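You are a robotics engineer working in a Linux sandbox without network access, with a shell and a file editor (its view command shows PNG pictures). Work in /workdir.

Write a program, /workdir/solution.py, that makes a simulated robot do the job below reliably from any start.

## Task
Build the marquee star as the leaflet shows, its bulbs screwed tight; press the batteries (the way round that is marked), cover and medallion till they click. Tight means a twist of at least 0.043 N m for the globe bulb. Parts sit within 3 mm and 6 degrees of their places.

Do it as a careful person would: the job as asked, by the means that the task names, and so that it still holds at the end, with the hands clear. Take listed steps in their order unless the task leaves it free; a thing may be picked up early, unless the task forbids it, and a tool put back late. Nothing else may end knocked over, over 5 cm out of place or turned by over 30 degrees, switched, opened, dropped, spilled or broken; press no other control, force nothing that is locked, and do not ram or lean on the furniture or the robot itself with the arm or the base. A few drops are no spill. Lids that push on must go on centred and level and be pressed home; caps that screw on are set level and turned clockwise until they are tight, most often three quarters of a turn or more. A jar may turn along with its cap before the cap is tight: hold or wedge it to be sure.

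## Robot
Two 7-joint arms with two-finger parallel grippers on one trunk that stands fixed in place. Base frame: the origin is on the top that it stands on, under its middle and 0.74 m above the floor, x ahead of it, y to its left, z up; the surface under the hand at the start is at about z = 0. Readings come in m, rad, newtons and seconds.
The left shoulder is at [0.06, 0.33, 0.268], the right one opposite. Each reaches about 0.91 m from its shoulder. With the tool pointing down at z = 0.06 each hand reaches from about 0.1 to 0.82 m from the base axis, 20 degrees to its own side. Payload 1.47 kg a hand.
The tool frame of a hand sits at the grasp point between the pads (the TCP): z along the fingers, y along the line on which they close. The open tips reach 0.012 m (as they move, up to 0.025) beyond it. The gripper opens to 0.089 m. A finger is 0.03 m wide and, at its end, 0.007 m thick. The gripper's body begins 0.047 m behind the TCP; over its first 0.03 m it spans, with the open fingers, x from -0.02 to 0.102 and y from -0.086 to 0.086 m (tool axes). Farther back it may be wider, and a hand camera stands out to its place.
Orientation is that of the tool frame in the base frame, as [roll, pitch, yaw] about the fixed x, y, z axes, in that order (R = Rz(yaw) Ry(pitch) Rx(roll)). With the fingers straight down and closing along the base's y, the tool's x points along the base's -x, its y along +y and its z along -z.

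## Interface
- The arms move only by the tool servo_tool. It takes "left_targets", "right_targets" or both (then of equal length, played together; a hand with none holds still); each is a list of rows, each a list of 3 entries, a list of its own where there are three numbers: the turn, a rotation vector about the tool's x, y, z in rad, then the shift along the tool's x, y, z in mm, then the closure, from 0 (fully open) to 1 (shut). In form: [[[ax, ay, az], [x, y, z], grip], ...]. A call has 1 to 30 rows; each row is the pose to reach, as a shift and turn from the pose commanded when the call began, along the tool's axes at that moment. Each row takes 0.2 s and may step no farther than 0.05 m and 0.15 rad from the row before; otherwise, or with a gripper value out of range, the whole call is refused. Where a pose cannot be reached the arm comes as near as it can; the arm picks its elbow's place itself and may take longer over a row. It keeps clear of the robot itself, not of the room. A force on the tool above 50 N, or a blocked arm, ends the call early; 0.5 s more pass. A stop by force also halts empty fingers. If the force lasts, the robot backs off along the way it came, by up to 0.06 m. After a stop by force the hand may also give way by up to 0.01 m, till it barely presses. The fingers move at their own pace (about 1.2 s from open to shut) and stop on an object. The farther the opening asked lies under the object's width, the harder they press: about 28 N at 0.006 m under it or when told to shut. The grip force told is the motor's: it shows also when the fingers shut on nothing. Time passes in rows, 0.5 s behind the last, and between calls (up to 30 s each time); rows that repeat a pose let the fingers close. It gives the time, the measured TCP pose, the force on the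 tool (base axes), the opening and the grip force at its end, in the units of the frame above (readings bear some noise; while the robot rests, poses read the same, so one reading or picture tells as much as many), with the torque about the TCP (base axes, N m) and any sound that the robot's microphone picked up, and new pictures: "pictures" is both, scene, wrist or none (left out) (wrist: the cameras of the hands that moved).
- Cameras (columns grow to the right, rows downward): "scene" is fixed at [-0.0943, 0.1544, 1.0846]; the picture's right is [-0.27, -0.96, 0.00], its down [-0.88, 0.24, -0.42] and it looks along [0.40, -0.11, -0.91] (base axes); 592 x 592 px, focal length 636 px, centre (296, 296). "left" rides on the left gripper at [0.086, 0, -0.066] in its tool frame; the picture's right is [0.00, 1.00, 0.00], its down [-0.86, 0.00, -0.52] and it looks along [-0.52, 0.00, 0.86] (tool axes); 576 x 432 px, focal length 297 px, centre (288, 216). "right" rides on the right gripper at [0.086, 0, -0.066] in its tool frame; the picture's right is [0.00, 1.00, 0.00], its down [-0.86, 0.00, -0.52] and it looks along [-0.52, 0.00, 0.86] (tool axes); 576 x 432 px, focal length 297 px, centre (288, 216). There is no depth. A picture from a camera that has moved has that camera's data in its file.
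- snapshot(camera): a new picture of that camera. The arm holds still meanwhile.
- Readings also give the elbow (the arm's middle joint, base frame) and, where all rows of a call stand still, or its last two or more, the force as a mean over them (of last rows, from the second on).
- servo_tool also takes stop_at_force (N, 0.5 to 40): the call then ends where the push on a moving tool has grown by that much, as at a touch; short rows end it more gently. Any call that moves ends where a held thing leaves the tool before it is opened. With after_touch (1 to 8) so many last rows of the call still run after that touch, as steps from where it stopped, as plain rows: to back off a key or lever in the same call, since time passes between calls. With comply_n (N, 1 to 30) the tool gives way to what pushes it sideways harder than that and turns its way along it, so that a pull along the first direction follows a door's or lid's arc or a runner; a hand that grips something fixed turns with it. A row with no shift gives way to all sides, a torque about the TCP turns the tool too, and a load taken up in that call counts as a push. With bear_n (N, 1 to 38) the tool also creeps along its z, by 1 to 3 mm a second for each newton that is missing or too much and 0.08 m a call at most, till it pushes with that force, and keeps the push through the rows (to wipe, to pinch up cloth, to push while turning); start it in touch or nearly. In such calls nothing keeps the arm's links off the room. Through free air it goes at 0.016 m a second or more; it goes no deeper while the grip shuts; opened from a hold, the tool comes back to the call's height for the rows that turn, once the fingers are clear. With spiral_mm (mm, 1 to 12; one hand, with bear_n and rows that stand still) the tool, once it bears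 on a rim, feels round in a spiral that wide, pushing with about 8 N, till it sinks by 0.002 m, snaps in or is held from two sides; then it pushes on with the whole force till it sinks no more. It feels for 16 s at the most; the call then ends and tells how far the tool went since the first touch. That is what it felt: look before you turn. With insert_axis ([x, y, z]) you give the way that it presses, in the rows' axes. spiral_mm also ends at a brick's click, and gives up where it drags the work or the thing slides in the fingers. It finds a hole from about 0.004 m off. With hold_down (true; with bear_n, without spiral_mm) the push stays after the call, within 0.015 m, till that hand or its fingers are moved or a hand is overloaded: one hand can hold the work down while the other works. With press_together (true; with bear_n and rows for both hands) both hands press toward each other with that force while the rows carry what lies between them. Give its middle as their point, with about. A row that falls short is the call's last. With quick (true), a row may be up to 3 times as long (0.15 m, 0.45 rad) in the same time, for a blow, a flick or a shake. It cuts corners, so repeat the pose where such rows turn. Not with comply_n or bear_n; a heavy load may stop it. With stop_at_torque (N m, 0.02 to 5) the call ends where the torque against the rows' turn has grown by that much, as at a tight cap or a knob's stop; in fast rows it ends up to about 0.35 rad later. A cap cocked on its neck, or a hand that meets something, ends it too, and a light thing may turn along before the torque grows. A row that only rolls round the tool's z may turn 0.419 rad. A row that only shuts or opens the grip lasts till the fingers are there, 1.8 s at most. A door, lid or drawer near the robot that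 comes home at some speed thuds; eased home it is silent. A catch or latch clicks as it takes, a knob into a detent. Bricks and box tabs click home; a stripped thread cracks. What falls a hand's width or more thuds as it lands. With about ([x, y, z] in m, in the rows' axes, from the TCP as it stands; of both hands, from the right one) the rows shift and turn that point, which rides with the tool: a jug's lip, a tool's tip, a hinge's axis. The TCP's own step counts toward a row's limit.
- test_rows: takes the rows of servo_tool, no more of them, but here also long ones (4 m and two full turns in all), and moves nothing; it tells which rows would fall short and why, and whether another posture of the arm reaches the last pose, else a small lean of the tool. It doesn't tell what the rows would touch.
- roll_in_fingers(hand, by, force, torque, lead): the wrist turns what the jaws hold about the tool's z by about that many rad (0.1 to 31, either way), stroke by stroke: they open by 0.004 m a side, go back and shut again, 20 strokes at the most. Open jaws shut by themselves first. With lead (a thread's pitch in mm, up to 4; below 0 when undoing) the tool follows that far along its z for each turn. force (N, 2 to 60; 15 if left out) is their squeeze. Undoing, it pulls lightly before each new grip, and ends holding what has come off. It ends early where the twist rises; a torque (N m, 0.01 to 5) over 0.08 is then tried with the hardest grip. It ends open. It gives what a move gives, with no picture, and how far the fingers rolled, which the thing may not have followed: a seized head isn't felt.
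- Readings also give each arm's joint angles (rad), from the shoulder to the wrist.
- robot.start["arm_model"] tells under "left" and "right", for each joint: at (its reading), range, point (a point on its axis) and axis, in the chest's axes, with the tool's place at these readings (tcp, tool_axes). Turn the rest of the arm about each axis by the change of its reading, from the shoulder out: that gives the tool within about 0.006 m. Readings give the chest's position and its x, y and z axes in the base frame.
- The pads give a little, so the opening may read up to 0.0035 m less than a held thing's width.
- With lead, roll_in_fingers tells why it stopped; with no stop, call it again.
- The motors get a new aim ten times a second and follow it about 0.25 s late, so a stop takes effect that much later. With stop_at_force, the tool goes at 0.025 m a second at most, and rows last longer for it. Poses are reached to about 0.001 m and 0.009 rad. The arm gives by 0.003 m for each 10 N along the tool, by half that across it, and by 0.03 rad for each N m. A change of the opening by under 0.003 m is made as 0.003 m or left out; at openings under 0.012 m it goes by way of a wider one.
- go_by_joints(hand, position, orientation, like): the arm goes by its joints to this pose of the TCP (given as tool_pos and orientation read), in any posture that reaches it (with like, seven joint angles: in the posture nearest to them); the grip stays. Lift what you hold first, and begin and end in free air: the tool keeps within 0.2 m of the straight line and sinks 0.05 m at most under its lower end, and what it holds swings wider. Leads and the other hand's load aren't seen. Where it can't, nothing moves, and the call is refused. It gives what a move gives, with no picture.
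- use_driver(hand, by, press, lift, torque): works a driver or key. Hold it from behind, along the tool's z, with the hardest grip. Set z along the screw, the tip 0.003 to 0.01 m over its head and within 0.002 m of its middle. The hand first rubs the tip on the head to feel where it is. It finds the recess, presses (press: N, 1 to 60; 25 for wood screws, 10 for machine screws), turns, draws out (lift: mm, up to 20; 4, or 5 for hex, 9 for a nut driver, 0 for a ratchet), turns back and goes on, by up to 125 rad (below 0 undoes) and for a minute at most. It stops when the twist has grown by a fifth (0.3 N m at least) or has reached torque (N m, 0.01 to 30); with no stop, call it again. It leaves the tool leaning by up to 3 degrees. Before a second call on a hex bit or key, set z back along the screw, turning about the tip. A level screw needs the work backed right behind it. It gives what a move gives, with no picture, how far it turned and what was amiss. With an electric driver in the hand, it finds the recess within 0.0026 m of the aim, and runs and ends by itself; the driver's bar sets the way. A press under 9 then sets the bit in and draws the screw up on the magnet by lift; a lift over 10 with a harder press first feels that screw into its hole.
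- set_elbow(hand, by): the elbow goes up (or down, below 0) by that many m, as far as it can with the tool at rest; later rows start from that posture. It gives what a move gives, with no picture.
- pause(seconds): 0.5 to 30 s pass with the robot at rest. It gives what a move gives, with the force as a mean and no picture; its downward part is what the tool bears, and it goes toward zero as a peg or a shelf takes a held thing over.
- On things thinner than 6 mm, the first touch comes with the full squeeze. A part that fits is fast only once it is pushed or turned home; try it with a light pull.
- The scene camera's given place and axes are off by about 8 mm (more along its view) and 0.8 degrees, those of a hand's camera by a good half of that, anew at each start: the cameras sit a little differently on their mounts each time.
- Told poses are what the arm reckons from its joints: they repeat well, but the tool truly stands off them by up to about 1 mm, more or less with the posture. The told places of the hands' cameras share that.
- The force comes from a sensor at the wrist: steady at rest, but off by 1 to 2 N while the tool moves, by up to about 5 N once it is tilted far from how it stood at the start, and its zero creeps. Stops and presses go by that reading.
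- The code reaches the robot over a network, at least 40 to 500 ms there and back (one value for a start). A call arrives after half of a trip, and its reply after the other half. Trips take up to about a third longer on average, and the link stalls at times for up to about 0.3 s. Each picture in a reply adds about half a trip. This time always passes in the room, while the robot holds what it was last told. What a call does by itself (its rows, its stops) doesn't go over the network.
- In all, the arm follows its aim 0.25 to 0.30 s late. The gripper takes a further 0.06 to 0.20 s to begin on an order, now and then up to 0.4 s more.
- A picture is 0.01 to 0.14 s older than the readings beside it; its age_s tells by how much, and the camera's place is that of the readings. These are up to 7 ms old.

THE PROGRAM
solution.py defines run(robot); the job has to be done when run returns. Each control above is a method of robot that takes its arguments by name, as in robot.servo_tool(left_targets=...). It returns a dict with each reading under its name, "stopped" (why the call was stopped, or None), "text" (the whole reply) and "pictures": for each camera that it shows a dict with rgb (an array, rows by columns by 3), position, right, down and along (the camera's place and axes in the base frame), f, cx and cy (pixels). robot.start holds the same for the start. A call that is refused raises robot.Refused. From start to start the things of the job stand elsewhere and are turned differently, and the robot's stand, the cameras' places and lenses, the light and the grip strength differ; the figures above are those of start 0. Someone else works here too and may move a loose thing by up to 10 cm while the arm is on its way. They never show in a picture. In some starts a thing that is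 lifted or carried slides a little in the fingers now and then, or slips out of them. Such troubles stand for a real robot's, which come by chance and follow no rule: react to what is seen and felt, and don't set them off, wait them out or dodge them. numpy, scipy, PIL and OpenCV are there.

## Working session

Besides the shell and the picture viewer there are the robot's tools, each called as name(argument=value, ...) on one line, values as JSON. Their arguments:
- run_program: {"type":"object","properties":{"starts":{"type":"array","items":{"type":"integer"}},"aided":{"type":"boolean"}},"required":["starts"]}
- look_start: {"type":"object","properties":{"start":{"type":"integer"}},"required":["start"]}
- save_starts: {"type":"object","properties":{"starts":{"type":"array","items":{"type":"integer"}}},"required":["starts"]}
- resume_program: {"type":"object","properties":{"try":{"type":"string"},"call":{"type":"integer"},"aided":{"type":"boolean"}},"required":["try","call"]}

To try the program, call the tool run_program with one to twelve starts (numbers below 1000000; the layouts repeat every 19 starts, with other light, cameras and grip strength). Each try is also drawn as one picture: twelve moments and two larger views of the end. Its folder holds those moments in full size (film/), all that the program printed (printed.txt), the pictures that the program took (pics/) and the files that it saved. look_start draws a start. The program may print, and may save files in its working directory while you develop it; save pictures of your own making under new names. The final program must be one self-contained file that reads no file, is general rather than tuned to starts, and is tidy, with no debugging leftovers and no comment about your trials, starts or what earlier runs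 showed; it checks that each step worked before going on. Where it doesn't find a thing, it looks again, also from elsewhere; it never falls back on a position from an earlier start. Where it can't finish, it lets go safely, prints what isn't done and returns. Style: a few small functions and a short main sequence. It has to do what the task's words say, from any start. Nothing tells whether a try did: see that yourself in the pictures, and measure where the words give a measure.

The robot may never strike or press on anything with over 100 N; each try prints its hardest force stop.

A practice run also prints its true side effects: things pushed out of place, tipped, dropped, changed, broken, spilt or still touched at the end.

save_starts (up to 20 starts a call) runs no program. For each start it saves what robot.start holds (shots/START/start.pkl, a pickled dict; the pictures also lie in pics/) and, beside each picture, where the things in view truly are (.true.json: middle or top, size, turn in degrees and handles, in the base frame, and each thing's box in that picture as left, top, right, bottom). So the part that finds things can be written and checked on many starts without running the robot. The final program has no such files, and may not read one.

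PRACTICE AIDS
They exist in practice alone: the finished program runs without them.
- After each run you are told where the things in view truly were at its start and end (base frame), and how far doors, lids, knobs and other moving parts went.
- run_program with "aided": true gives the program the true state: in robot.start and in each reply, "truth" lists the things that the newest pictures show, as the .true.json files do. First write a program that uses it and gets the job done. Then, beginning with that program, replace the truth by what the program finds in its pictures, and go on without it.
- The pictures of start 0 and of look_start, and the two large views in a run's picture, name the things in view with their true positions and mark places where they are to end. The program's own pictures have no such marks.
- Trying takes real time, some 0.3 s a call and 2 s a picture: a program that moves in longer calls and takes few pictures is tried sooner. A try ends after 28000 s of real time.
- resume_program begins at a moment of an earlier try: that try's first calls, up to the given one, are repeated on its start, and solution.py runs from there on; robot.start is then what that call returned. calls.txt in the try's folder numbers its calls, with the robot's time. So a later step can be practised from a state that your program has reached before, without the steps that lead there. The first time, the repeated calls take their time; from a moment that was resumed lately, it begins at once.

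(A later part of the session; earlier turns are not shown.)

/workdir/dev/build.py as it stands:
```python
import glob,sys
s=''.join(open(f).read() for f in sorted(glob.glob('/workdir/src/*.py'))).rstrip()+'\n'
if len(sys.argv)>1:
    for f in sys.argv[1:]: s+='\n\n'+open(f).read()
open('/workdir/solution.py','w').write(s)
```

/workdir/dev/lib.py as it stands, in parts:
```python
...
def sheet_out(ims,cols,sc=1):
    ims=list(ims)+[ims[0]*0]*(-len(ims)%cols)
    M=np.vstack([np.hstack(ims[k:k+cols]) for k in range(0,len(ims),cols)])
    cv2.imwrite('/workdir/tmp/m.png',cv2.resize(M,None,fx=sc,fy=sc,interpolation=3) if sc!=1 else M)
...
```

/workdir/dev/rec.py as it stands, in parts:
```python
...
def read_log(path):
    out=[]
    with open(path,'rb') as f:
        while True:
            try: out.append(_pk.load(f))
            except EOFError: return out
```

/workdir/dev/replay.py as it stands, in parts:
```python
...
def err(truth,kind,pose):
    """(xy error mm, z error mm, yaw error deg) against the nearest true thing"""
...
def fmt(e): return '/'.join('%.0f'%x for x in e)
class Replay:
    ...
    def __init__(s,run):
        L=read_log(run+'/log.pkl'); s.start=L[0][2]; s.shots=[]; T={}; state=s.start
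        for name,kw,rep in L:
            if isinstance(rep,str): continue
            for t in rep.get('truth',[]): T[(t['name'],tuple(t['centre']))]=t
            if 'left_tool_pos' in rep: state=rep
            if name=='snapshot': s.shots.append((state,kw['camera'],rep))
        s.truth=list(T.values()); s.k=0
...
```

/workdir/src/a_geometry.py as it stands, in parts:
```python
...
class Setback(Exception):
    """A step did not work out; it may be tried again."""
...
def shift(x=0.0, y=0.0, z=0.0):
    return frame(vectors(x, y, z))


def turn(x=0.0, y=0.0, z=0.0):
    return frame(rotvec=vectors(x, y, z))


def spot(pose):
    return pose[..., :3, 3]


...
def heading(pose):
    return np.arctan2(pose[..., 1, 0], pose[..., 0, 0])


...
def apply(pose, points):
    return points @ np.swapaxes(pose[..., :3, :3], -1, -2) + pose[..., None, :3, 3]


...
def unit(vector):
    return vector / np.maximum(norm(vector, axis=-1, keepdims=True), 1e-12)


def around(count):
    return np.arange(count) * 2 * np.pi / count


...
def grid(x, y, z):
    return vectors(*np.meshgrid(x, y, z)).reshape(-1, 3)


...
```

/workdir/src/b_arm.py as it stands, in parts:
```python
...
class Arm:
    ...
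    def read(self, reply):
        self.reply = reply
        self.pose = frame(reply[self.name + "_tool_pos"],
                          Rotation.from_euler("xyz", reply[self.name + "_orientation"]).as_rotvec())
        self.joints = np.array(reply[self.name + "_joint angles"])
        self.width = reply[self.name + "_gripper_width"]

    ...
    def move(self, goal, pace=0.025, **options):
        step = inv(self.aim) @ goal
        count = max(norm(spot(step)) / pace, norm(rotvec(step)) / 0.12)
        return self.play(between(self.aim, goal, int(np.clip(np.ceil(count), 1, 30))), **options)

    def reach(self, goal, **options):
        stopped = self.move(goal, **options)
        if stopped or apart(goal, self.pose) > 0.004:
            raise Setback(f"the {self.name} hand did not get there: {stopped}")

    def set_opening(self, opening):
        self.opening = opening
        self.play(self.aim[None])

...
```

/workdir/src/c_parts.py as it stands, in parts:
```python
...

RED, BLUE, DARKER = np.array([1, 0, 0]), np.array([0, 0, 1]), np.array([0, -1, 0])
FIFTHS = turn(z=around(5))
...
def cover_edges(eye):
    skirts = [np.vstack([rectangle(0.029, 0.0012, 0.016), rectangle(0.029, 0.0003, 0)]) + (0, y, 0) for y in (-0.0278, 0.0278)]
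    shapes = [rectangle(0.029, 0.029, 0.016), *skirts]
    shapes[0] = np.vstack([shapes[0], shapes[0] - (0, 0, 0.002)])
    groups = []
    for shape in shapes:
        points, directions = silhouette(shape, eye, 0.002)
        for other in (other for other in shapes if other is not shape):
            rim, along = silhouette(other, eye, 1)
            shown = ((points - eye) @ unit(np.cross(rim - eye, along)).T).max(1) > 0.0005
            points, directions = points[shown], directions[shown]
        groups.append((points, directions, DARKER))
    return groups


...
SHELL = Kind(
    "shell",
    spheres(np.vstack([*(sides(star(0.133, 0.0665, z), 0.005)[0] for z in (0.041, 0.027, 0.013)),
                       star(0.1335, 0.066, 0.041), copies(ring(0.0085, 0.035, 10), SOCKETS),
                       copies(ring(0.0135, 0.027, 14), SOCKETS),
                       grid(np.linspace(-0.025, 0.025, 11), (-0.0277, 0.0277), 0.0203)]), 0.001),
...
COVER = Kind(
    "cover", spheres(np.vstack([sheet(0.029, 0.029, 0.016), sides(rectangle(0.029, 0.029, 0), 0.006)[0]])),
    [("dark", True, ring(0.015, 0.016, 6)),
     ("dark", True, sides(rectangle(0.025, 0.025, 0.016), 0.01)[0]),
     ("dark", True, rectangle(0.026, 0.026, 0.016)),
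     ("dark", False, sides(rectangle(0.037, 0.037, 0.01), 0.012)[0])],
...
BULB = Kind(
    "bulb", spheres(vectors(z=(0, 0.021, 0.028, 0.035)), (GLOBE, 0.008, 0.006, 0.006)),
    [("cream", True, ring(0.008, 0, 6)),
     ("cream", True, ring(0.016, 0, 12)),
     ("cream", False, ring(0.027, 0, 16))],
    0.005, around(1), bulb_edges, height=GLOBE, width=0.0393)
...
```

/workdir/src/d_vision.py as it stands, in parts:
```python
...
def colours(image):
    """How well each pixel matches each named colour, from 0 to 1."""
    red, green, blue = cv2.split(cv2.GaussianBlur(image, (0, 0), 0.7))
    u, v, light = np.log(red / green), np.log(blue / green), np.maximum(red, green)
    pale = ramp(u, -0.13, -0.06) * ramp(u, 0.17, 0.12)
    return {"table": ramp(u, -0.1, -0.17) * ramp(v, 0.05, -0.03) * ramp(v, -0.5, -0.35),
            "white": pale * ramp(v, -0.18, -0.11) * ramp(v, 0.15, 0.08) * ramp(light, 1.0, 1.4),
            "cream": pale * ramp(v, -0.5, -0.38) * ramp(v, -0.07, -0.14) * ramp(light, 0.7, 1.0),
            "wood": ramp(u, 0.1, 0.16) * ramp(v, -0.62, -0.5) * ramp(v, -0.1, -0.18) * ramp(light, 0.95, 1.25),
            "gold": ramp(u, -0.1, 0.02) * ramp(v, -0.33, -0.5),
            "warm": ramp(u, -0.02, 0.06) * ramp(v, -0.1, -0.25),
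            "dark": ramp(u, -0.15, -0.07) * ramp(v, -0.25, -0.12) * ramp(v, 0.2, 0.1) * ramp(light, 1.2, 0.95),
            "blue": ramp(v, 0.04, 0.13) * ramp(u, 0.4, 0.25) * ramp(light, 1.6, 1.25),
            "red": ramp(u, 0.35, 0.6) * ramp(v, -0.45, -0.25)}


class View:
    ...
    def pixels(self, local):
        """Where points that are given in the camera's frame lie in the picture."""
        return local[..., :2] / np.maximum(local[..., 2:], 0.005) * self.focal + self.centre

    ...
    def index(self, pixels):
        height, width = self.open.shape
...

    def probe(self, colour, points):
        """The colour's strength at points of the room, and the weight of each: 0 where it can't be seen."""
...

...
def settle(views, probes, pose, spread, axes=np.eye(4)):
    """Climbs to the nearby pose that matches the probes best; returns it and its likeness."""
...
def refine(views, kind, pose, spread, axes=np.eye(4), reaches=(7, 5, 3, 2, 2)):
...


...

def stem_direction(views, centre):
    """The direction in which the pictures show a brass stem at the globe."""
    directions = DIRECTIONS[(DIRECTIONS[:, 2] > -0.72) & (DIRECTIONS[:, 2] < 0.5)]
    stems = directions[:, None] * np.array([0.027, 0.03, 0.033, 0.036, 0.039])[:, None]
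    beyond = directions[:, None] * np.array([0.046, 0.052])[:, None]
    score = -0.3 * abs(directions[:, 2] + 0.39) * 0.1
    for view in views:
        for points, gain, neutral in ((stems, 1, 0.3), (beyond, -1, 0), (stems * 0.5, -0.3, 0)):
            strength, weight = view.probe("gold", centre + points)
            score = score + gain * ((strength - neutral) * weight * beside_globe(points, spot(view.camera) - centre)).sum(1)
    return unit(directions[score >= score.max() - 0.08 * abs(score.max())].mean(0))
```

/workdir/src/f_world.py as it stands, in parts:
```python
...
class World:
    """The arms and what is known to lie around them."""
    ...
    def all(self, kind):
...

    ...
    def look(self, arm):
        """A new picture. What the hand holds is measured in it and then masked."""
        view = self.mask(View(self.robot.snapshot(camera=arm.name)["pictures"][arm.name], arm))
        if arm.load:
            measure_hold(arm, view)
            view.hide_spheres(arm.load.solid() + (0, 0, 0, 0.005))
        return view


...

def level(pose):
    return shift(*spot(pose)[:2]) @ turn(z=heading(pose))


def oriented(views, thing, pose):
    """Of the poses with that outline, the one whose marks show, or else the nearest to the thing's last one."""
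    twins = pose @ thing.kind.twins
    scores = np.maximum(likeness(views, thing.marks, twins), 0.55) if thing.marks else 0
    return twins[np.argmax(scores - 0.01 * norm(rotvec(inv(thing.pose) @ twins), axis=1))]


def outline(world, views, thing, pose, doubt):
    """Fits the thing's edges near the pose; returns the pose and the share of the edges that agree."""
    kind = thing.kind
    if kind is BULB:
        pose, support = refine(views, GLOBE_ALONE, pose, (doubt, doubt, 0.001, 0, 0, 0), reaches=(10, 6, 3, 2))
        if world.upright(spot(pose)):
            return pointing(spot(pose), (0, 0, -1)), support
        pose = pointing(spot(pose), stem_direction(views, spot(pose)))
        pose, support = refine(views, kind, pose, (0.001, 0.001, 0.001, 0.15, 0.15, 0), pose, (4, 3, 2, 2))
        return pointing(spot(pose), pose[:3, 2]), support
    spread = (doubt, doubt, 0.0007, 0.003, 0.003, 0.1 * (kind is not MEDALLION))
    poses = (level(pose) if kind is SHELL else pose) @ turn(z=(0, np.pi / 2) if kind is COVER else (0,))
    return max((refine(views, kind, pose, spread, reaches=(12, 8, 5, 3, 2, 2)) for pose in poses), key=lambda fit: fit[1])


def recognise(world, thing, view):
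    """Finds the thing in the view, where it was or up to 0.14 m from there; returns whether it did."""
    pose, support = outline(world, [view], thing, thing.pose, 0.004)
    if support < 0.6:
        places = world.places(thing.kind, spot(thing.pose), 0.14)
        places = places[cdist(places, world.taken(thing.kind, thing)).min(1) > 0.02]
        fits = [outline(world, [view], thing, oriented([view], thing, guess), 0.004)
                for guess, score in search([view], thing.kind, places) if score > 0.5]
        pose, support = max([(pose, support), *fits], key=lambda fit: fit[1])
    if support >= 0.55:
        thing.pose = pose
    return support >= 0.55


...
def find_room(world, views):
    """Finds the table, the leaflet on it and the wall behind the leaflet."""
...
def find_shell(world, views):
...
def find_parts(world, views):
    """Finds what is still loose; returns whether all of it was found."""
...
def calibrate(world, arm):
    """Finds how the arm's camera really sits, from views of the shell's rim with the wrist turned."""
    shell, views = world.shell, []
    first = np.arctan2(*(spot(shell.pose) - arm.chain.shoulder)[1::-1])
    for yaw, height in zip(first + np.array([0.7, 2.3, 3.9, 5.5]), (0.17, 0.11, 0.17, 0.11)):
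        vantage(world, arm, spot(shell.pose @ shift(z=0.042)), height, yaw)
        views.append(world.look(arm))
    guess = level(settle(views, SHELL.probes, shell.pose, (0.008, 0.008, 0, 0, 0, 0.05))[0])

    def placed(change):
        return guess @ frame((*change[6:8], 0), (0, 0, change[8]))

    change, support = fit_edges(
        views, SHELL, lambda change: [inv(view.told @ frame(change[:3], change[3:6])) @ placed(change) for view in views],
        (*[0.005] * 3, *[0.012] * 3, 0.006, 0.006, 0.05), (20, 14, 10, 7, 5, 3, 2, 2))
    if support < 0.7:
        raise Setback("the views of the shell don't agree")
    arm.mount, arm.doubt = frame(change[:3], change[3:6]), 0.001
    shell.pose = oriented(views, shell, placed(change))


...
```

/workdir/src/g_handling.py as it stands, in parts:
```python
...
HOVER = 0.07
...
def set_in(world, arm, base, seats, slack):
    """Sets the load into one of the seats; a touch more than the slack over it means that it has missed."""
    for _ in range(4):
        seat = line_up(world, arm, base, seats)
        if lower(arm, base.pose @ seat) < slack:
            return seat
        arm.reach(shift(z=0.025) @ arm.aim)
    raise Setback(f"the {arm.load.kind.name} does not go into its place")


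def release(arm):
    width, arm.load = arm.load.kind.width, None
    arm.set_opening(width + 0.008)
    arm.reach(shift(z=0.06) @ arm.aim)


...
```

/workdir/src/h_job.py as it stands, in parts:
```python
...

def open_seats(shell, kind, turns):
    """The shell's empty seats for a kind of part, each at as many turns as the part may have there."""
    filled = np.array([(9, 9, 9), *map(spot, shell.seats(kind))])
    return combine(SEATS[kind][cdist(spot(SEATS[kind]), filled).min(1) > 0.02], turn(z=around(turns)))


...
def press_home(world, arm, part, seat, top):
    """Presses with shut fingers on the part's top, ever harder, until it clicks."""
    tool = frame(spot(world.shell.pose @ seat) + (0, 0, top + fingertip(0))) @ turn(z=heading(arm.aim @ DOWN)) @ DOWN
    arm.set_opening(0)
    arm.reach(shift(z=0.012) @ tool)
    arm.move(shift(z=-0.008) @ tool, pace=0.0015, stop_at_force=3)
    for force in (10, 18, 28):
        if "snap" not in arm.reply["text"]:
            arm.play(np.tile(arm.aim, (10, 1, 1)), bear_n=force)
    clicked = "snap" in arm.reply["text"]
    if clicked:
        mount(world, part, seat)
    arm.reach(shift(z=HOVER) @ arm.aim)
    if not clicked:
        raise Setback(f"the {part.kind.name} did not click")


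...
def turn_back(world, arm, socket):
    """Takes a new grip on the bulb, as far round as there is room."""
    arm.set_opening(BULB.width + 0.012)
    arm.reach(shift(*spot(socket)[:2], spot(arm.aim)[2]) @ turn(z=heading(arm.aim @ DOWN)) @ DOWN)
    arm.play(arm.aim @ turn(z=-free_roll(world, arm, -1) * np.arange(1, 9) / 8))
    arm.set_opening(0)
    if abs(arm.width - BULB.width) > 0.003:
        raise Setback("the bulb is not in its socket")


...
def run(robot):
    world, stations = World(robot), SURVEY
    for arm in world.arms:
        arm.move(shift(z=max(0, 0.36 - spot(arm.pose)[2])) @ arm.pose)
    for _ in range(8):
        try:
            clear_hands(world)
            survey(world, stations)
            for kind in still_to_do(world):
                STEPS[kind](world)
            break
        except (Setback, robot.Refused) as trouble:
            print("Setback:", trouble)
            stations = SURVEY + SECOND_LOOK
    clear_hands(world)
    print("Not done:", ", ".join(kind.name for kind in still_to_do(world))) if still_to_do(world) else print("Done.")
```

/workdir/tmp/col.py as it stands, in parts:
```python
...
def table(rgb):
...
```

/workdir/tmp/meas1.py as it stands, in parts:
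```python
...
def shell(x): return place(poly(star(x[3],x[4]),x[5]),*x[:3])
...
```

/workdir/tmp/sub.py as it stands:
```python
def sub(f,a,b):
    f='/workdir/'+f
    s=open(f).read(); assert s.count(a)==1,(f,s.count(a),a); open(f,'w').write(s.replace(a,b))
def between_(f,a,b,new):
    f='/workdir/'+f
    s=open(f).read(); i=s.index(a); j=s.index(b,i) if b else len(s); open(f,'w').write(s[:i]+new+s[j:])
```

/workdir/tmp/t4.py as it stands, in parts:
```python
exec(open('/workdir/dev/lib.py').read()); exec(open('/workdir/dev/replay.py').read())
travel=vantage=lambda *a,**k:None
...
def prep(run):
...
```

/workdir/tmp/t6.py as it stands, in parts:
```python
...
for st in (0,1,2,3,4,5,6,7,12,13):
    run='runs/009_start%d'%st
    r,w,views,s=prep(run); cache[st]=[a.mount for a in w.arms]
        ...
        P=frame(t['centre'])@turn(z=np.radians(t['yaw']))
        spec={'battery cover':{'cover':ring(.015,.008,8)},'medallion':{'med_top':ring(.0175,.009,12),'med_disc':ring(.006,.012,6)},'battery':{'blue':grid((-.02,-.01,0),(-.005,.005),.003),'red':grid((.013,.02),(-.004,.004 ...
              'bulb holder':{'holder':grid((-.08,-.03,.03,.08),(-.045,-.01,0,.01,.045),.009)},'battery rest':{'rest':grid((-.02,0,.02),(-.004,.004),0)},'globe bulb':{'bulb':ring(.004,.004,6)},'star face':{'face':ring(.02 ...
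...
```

View /workdir/tmp/m.png

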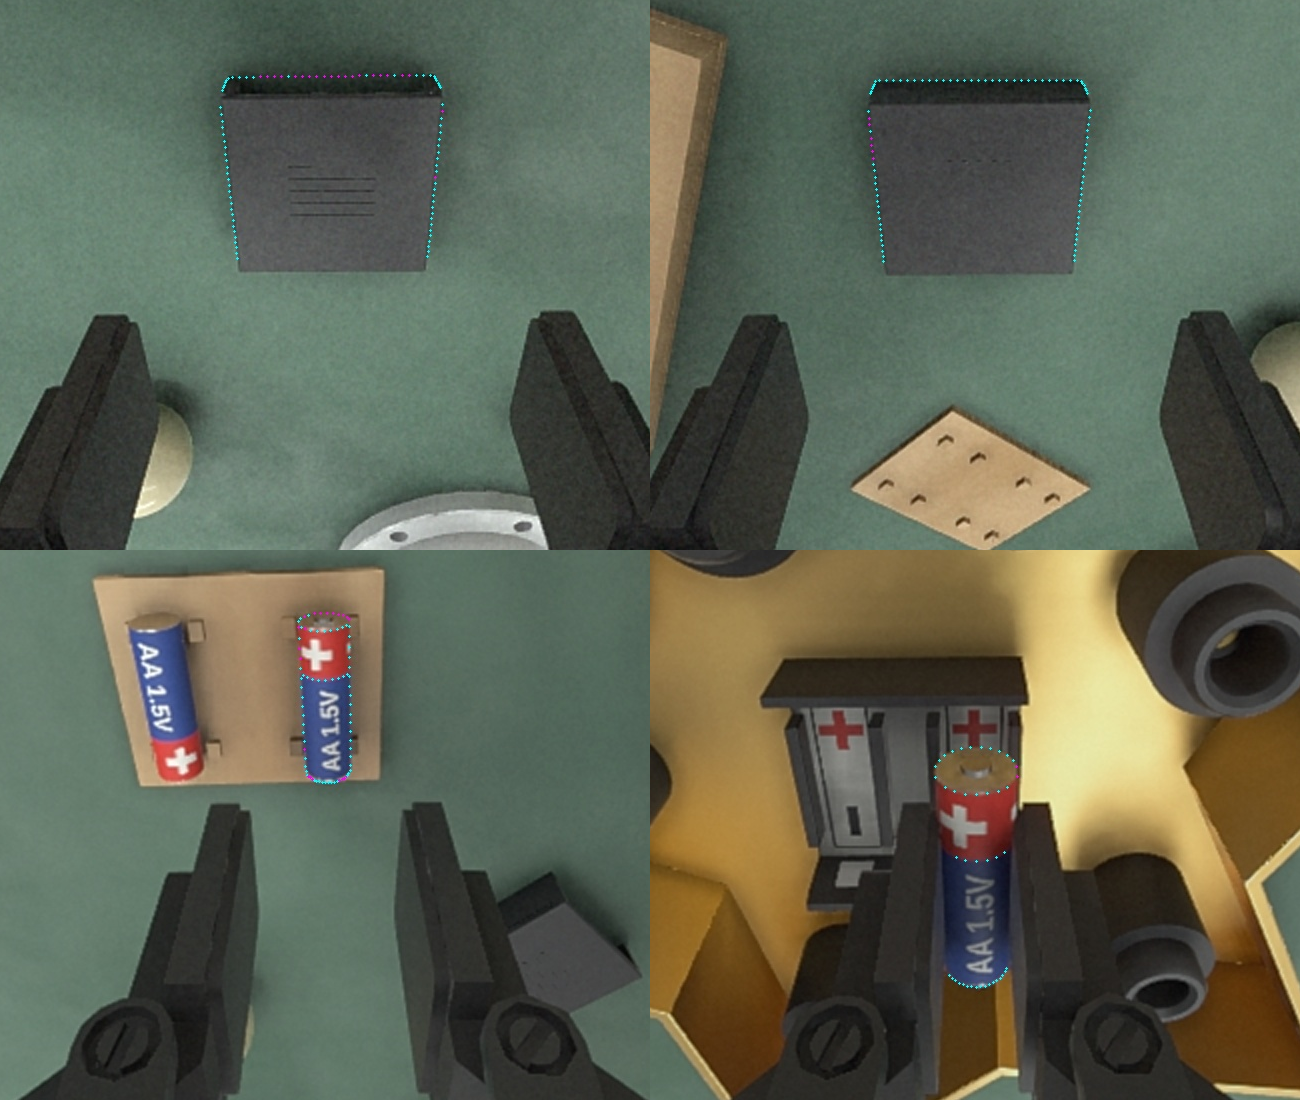

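```bash
cd /workdir && python - <<'E'
exec(open('/workdir/tmp/sub.py').read())
sub('src/d_vision.py','''def stem_direction(''','''def open_ends(views, pose):
    """Positive if the cover's x runs through its open ends, where the table shows under it."""
    evidence = 0.0
    for side, sign in zip(pose @ turn(z=around(4)), (1, -1, 1, -1)):
        points = apply(side, grid(0.029, np.linspace(-0.02, 0.02, 21), (0.002, 0.004, 0.006, 0.008)))
        for view in views:
            facing = unit(spot(view.camera) - points.mean(0)) @ side[:3, 0]
            strength, weight = view.probe("table", points)
            evidence += sign * max(0, facing - 0.2) * ((strength - 0.3) * weight).mean()
    return evidence


def stem_direction(''')
between_('src/f_world.py','''    poses = (level(pose) if kind is SHELL''','''

def recognise''','''    pose, support = refine(views, kind, level(pose) if kind is SHELL else pose, spread, reaches=(12, 8, 5, 3, 2, 2))
    if kind is COVER and spot(pose)[2] < 0.003 and open_ends(views, pose) < 0:
        return refine(views, kind, pose @ turn(z=np.pi / 2), spread)
    return pose, support
''')
sub('src/c_parts.py','groups.append((points, directions, DARKER))','groups.append((points, directions, None))')
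sub('src/c_parts.py','RED, BLUE, DARKER = np.array([1, 0, 0]), np.array([0, 0, 1]), np.array([0, -1, 0])','RED, BLUE = np.array([1, 0, 0]), np.array([0, 0, 1])')
sub('src/b_arm.py','''    def set_opening(''','''    def rise(self, height):
        """Goes straight up out of a touch, after which the commanded pose is known only roughly."""
        stopped = self.move(shift(z=height) @ self.aim)
        self.aim = self.pose
        if stopped:
            raise Setback(f"the {self.name} hand is caught: {stopped}")

    def set_opening(''')
sub('src/h_job.py','''    arm.reach(shift(z=HOVER) @ arm.aim)
    if not clicked''','''    arm.rise(HOVER)
    if not clicked''')
sub('src/h_job.py','''    arm.set_opening(BULB.width + 0.012)
    arm.reach(shift(z=HOVER) @ arm.aim)''','''    arm.set_opening(BULB.width + 0.012)
    arm.rise(HOVER)''')
sub('src/g_handling.py','arm.reach(shift(z=0.06) @ arm.aim)','arm.rise(0.06)')
sub('src/g_handling.py','arm.reach(shift(z=0.025) @ arm.aim)','arm.rise(0.025)')
E
export OMP_NUM_THREADS=1 OPENBLAS_NUM_THREADS=1; cat > tmp/t11.py <<'E'
exec(open('/workdir/tmp/t4.py').read().split("if __name__")[0])
for run in sys.argv[1:]:
    r,w,views,s=prep(run); find_parts(w,views); c=w.all(COVER)[0]
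    print(run,fmt(err(r.truth,COVER,c.pose)),'%.2f'%last[0],(100*np.array([open_ends([v],c.pose) for v in views])).round(1))
E
python tmp/t11.py runs/009_start{0,1,2,3,4} & python tmp/t11.py runs/009_start{5,6,7,12,13}; wait
cat > tmp/t12.py <<'E'
exec(open('/workdir/dev/lib.py').read()); exec(open('/workdir/dev/replay.py').read())
def seek(r,n):
    "view of call n"
    pass
run='runs/010_start0'
L=read_log(run+'/log.pkl'); r=Replay(run); w=World(r); r.world=w
travel=vantage=lambda *a,**k:None
views=[w.look(a) for a in w.arms for _ in range(4)]
find_room(w,views); find_shell(w,views)
for a in reversed(w.arms): calibrate(w,a)
find_parts(w,views); c=w.all(COVER)[0]; print(fmt(err(r.truth,COVER,c.pose)))
idx=[i for i,l in enumerate(L) if l[0]=='snapshot']
for n in (145,148,151,154,157):
    r.k=idx.index(n); v=w.look(w.arms[0]); ok=recognise(w,c,v); print(n,ok,fmt(err(r.truth,COVER,c.pose)),open_ends([v],c.pose),outline(w,[v],c,c.pose,.004)[1])
E
python tmp/t12.py
```

```text
runs/009_start0 1/1/-0 0.85 [0.  1.8 0.  0.1 2.  0. ]
runs/009_start1 2/0/0 0.76 [0.  0.  0.  3.9 0.  3.7]
runs/009_start2 3/-0/89 0.75 [0. 0. 0. 0. 0. 0.]
runs/009_start3 3/0/-90 0.46 [0.  0.  0.3 0.  0.  0. ]
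runs/009_start4 1/-0/89 0.65 [0.  0.  0.  0.  0.  0.9]
runs/009_start5 0/0/90 0.52 [0.  0.  2.2 0.  0.  1.6]
runs/009_start6 2/-0/-1 0.82 [0.  0.  0.5 0.  0.  0. ]
runs/009_start7 3/0/-89 0.80 [ 0.   0.   0.6  0.   0.  -0.5]
runs/009_start12 6/-1/-90 0.81 [ 0.  -1.9  0.   0.   1.   1.1]
runs/009_start13 1/-1/-90 0.86 [ 0.  -0.2  3.1 -0.9  0.   0. ]
2/-1/-0
145 True 0/-0/-0 0.17402134802334093 0.9166666666666666
148 True 1/-0/-90 0.13409488818085438 0.4166666666666667
151 True 1/-0/0 0.17634597459871734 0.7916666666666666
154 True 0/-0/-90 0.10532533347076835 0.4166666666666667
157 True 0/-0/-0 0.1799623293584348 0.9305555555555556
```

```bash
cd /workdir && export OMP_NUM_THREADS=1 OPENBLAS_NUM_THREADS=1; cat >> tmp/t12.py <<'E'
ims=[]
P=shift(.249,-.186,0)@turn(z=np.radians(22))
def rect(v,side):
    pts=apply(side,grid(0.029,np.linspace(-.035,.035,140),np.linspace(.03,-.015,90))).reshape(140,90,3).transpose(1,0,2)
    px=v.pixels(apply(inv(v.camera),pts.reshape(-1,3))).reshape(90,140,2).astype(np.float32)
    return cv2.resize((np.clip(cv2.remap(v.image,px[...,0],px[...,1],1)/1.2,0,1)*255).astype(np.uint8)[...,::-1],None,fx=2,fy=2)
for n in (145,148,151,154):
    r.k=idx.index(n); v=w.look(w.arms[0])
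    sides_=P@turn(z=around(4)); k=np.argmax([unit(spot(v.camera)-spot(P))@s[:3,0] for s in sides_]); ims.append(rect(v,sides_[k]))
    print(n,k,[v.image[v.index(v.pixels(apply(inv(v.camera)@sides_[k],grid(0.029,np.linspace(-.02,.02,21),z))))].mean(0).__mul__(100).round() for z in (-.004,.002,.005,.008,.011,.02)])
exec(open('/workdir/tmp/t4.py').read().split("if __name__")[0])
for run in ('runs/009_start%d'%s for s in (0,4,5,13)):
    r,w,views,s=prep(run); t=[t for t in r.truth if t['name']=='battery cover'][0]; P=shift(*t['centre'][:2])@turn(z=np.radians(t['yaw']))
    for par in (0,1):
        sides_=(P@turn(z=around(4)))[par::2]
        sc=[(unit(spot(v.camera)-spot(P))@s[:3,0]*v.probe('table',spot(P)[None])[1][0],i,j) for i,v in enumerate(views) for j,s in enumerate(sides_)]
        _,i,j=max(sc); ims.append(rect(views[i],sides_[j]))
sheet_out(ims,4)
E
python tmp/t12.py | tail -4
```

```text
145 0 [array([33., 44., 37.], dtype=float32), array([27., 35., 29.], dtype=float32), array([23., 30., 25.], dtype=float32), array([19., 25., 21.], dtype=float32), array([15., 21., 17.], dtype=float32), array([52., 54., 54.], dtype=float32)]
148 3 [array([37., 48., 41.], dtype=float32), array([16., 20., 17.], dtype=float32), array([19., 22., 20.], dtype=float32), array([21., 24., 22.], dtype=float32), array([24., 26., 24.], dtype=float32), array([51., 52., 52.], dtype=float32)]
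151 0 [array([34., 45., 38.], dtype=float32), array([28., 36., 31.], dtype=float32), array([24., 31., 26.], dtype=float32), array([17., 23., 19.], dtype=float32), array([13., 18., 14.], dtype=float32), array([50., 51., 51.], dtype=float32)]
154 3 [array([39., 50., 43.], dtype=float32), array([16., 20., 18.], dtype=float32), array([20., 23., 21.], dtype=float32), array([20., 24., 21.], dtype=float32), array([22., 26., 23.], dtype=float32), array([53., 53., 54.], dtype=float32)]
```

View /workdir/tmp/m.png

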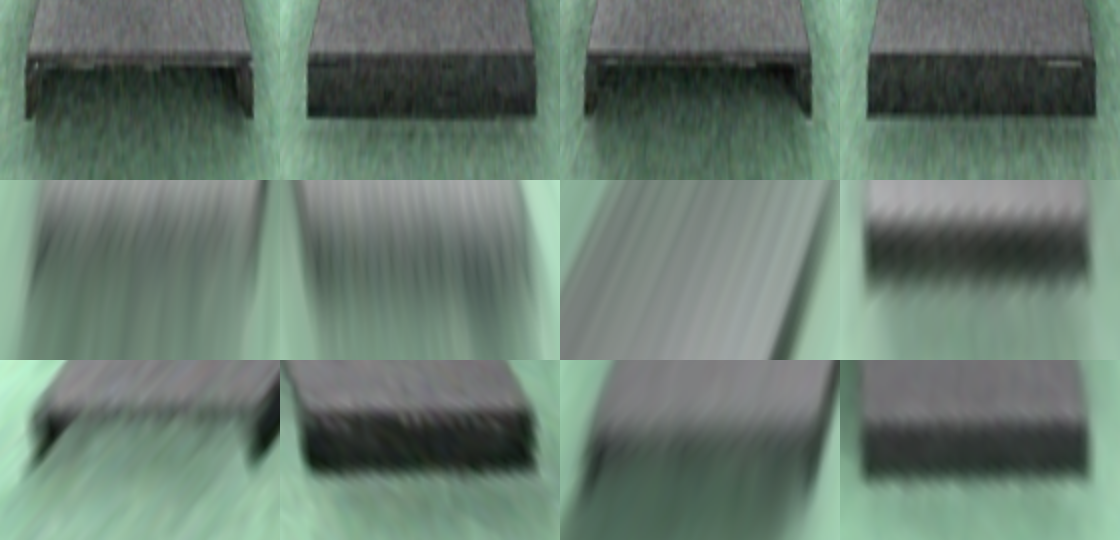

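```bash
cd /workdir && python - <<'E'
exec(open('/workdir/tmp/sub.py').read())
between_('src/d_vision.py','def open_ends(','def stem_direction','''def open_ends(views, pose):
    """Positive if the cover's x runs through its open ends: only a skirt is much darker at its foot than the table."""
    evidence = 0.0
    for side, sign in zip(pose @ turn(z=around(4)), (1, -1, 1, -1)):
        lines = apply(side @ shift(z=(-0.004, 0.0035, 0.01)), grid(0.029, np.linspace(-0.02, 0.02, 21), 0))
        for view in views:
            facing = unit(spot(view.camera) - lines[1, 10]) @ side[:3, 0]
            light, weight = view.probe("light", lines)
            dip = np.log(light[1] ** 2 / light[0] / light[2])
            evidence += sign * max(0, facing - 0.2) * ((dip + 0.45) * weight.min(0)).mean()
    return evidence


''')
sub('src/d_vision.py','''    return {"table":''','''    return {"light": light,
            "table":''')
sub('src/d_vision.py','"""How well each pixel matches each named colour, from 0 to 1."""','"""How light each pixel is, and how well it matches each named colour, from 0 to 1."""')
E
export OMP_NUM_THREADS=1 OPENBLAS_NUM_THREADS=1
python tmp/t11.py runs/009_start{0,1,2,3,4} & python tmp/t11.py runs/009_start{5,6,7,12,13}; wait;  python tmp/t12.py | head -6
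```

```text
runs/009_start0 2/2/90 0.85 [ 0.   5.4  0.  -0.   1.1  0. ]
runs/009_start1 2/0/0 0.76 [0.  0.  0.  1.6 0.  0. ]
runs/009_start2 3/-0/89 0.75 [0. 0. 0. 0. 0. 0.]
runs/009_start3 3/0/-90 0.46 [0. 0. 0. 0. 0. 0.]
runs/009_start4 1/-0/89 0.65 [0.  0.  0.  0.  0.  0.4]
runs/009_start5 0/1/0 0.52 [0.  0.  3.9 0.  0.  1.7]
runs/009_start6 2/0/90 0.82 [ 0.   0.  -0.5  0.   0.   0. ]
runs/009_start7 2/0/0 0.80 [ 0.   0.  -0.   0.   0.   1.2]
runs/009_start12 6/-1/-90 0.81 [ 0.   5.3  0.   0.  -1.9 -1.8]
runs/009_start13 1/-1/-90 0.86 [ 0.  -0.   0.3 -0.4  0.   0. ]
2/-1/-0
145 True 0/-0/-0 0.11559791942356698 0.9166666666666666
148 True 1/-0/-0 0.04541016897665677 0.9139784946236559
151 True 1/-0/0 0.14813223937027298 0.7916666666666666
154 True 1/-1/-0 0.07106039899928178 0.8924731182795699
157 True 3/-3/0 0.07230242767705747 0.8472222222222222
```

```bash
cd /workdir && python - <<'E'
exec(open('/workdir/tmp/sub.py').read())
between_('src/f_world.py','def level(','def oriented','''def level(pose, height):
    return shift(*spot(pose)[:2], height) @ turn(z=heading(pose))


''')
between_('src/f_world.py','''    pose, support = refine(views, kind, level(pose) if''','''

def recognise''','''    fitted, support = refine(views, kind, pose, spread, reaches=(12, 8, 5, 3, 2, 2))
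    if kind is COVER and spot(pose)[2] < 0.003 and open_ends(views, fitted) < 0:
        fitted, support = refine(views, kind, fitted @ turn(z=np.pi / 2), spread)
    return level(fitted, spot(pose)[2]), support
''')
sub('src/f_world.py','guess = level(settle(views, SHELL.probes, shell.pose, (0.008, 0.008, 0, 0, 0, 0.05))[0])','guess = settle(views, SHELL.probes, shell.pose, (0.008, 0.008, 0, 0, 0, 0.05))[0]')
sub('src/h_job.py','for _ in range(8):\n        try','for _ in range(ATTEMPTS):\n        try')
sub('src/h_job.py','def open_seats(','ATTEMPTS = 8\n\n\ndef open_seats(')
open('/workdir/dev/hooks.py','a').write('ATTEMPTS=2\n')
E
python dev/build.py dev/hooks.py
```

```text
(no output)
```

run_program(starts=[0,2,4,6], aided=true)

```text
start 0: the program ran to its end; ended at 669 s after 350 calls; force stops 0; side effects: none; picture: runs/011_start0/film.png
truly, at the start (base frame, m): star shell middle [0.345, 0.17, 0.021], turned -90.0 degrees; star face middle [0.335, 0.465, 0.01], turned -175.0 degrees; battery middle [0.171, -0.027, 0.011], turned -110.0 degrees; battery middle [0.215, -0.043, 0.011], turned 70.0 degrees; battery cover middle [0.249, -0.186, 0.008], turned 22.0 degrees; globe bulb middle [0.477, -0.29, 0.016], turned -126.0 degrees; globe bulb middle [0.108, -0.165, 0.016], turned -127.0 degrees; globe bulb middle [0.29, -0.367, 0.016], turned -95.0 degrees; globe bulb middle [0.381, 0.025, 0.022], turned 111.0 degrees; globe bulb middle [0.175, -0.326, 0.016], turned -114.0 degrees; medallion middle [0.597, -0.133, 0.013], turned 59.0 degrees; leaflet middle [0.632, 0.203, 0.133], turned -83.0 degrees; bulb holder middle [0.382, -0.105, 0.01], turned -90.0 degrees; battery rest middle [0.193, -0.035, 0.004], turned -110.0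 degrees
truly, at the end (base frame, m): star shell middle [0.345, 0.17, 0.021], turned -91.0 degrees; star face middle [0.323, 0.164, 0.038], turned 124.0 degrees; globe bulb middle [0.273, 0.13, 0.051], turned -68.0 degrees; globe bulb middle [0.108, -0.165, 0.016], turned -127.0 degrees; globe bulb middle [0.218, -0.094, 0.022], turned -44.0 degrees; globe bulb middle [0.386, 0.018, 0.022], turned 109.0 degrees; globe bulb middle [0.175, -0.326, 0.016], turned -114.0 degrees; medallion middle [0.597, -0.133, 0.013], turned 59.0 degrees; battery rest middle [0.193, -0.035, 0.004], turned -110.0 degrees; bulb holder middle [0.382, -0.105, 0.01], turned -90.0 degrees
Setback: the left hand did not get there: None
Setback: the bulb does not go into its place
Not done: bulb, bulb, bulb, bulb, medallion

start 2: the program ran to its end; ended at 854 s after 425 calls; force stops 0; side effects: none; picture: runs/011_start2/film.png
truly, at the start (base frame, m): star shell middle [0.292, 0.251, 0.021], turned 9.0 degrees; star face middle [0.233, 0.551, 0.01], turned -164.0 degrees; battery middle [0.178, 0.024, 0.011], turned -81.0 degrees; battery middle [0.223, 0.031, 0.011], turned 99.0 degrees; battery cover middle [0.204, -0.095, 0.008], turned -33.0 degrees; globe bulb middle [0.211, -0.189, 0.016], turned -31.0 degrees; globe bulb middle [0.027, 0.133, 0.016], turned 129.0 degrees; globe bulb middle [0.322, -0.278, 0.016], turned 3.0 degrees; globe bulb middle [0.445, -0.11, 0.016], turned -74.0 degrees; globe bulb middle [0.083, -0.183, 0.016], turned 95.0 degrees; medallion middle [0.098, -0.11, 0.013], turned 156.0 degrees; bulb holder middle [0.332, -0.055, 0.01], turned -90.0 degrees; leaflet middle [0.588, 0.318, 0.133], turned -88.0 degrees;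 battery rest middle [0.201, 0.028, 0.004], turned -81.0 degrees
truly, at the end (base frame, m): star shell middle [0.294, 0.254, 0.021], turned 6.0 degrees; star face middle [0.289, 0.231, 0.038], turned 150.0 degrees; globe bulb middle [0.343, 0.188, 0.051], turned -93.0 degrees; globe bulb middle [0.027, 0.133, 0.016], turned 129.0 degrees; globe bulb middle [0.361, 0.271, 0.051], turned -92.0 degrees; globe bulb middle [0.259, 0.179, 0.051], turned 148.0 degrees; globe bulb middle [0.083, -0.183, 0.016], turned 95.0 degrees; medallion middle [0.098, -0.11, 0.013], turned 156.0 degrees; bulb holder middle [0.331, -0.055, 0.01], turned -90.0 degrees; battery rest middle [0.2, 0.028, 0.004], turned -81.0 degrees
Setback: missed the face
  REFUSED go_by_joints it found no way there; nothing moved
Setback: it found no way there; nothing moved
Not done: bulb, bulb, medallion

start 4: the program ran to its end; ended at 521 s after 256 calls; force stops 0; side effects: none; picture: runs/011_start4/film.png
truly, at the start (base frame, m): star shell middle [0.197, 0.135, 0.021], turned 177.0 degrees; star face middle [0.314, 0.448, 0.01], turned -72.0 degrees; battery middle [0.146, -0.045, 0.011], turned -100.0 degrees; battery middle [0.191, -0.053, 0.011], turned 80.0 degrees; battery cover middle [0.144, -0.162, 0.008], turned -57.0 degrees; globe bulb middle [0.375, 0.048, 0.016], turned 115.0 degrees; globe bulb middle [0.495, -0.269, 0.016], turned -87.0 degrees; globe bulb middle [0.167, -0.283, 0.016], turned 150.0 degrees; globe bulb middle [0.245, -0.076, 0.016], turned 140.0 degrees; globe bulb middle [0.406, -0.338, 0.016], turned 146.0 degrees; medallion middle [0.019, -0.184, 0.013], turned 90.0 degrees; leaflet middle [0.589, 0.049, 0.133], turned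 -94.0 degrees; bulb holder middle [0.332, -0.155, 0.01], turned -90.0 degrees; battery rest middle [0.168, -0.049, 0.004], turned -100.0 degrees
truly, at the end (base frame, m): star shell middle [0.199, 0.138, 0.021], turned 177.0 degrees; star face middle [0.211, 0.147, 0.038], turned -111.0 degrees; globe bulb middle [0.375, 0.048, 0.016], turned 115.0 degrees; globe bulb middle [0.495, -0.269, 0.016], turned -87.0 degrees; globe bulb middle [0.167, -0.283, 0.016], turned 150.0 degrees; globe bulb middle [0.245, -0.076, 0.016], turned 140.0 degrees; globe bulb middle [0.406, -0.338, 0.016], turned 146.0 degrees; medallion middle [0.019, -0.184, 0.013], turned 90.0 degrees; bulb holder middle [0.332, -0.155, 0.01], turned -90.0 degrees; battery rest middle [0.168, -0.049, 0.004], turned -100.0 degrees
Setback: the cover does not go into its place
Setback: the right hand did not get there: None
Not done: bulb, bulb, bulb, bulb, bulb, medallion

start 6: the program ran to its end; ended at 557 s after 334 calls; force stops 0; side effects: none; picture: runs/011_start6/film.png
truly, at the start (base frame, m): star shell middle [0.348, 0.161, 0.021], turned -90.0 degrees; star face middle [0.291, 0.487, 0.01], turned -176.0 degrees; battery middle [0.163, -0.042, 0.011], turned -95.0 degrees; battery middle [0.209, -0.046, 0.011], turned 85.0 degrees; battery cover middle [0.155, 0.156, 0.008], turned -123.0 degrees; globe bulb middle [0.352, -0.273, 0.017], turned -172.0 degrees; globe bulb middle [0.145, 0.046, 0.016], turned -64.0 degrees; globe bulb middle [0.491, -0.168, 0.016], turned -179.0 degrees; globe bulb middle [0.497, 0.022, 0.017], turned -99.0 degrees; globe bulb middle [0.139, -0.154, 0.016], turned 176.0 degrees; medallion middle [0.531, -0.099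, 0.013], turned -16.0 degrees; bulb holder middle [0.382, -0.105, 0.01], turned -90.0 degrees; leaflet middle [0.636, 0.267, 0.133], turned -92.0 degrees; battery rest middle [0.186, -0.044, 0.004], turned -95.0 degrees
truly, at the end (base frame, m): star shell middle [0.321, 0.172, 0.021], turned -98.0 degrees; star face middle [0.313, 0.184, 0.038], turned -26.0 degrees; globe bulb middle [0.352, -0.273, 0.017], turned -172.0 degrees; globe bulb middle [0.145, 0.046, 0.016], turned -64.0 degrees; globe bulb middle [0.491, -0.168, 0.016], turned -179.0 degrees; globe bulb middle [0.497, 0.022, 0.017], turned -99.0 degrees; globe bulb middle [0.247, 0.159, 0.048], turned 130.0 degrees; medallion middle [0.531, -0.099, 0.013], turned -16.0 degrees; battery rest middle [0.187, -0.044, 0.004], turned -95.0 degrees; bulb holder middle [0.383, -0.106, 0.01], turned -90.0 degrees; leaflet middle [0.636, 0.267, 0.133], turned -92.0 degrees
Setback: the left hand did not get there: stopped in row 2 (left hand): the force on the tool changed by as much as was asked; the commanded pose now lies on the row's line, as far along as the tool got
Setback: the bulb is not in its socket
Not done: bulb, bulb, bulb, bulb, bulb, medallion
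```

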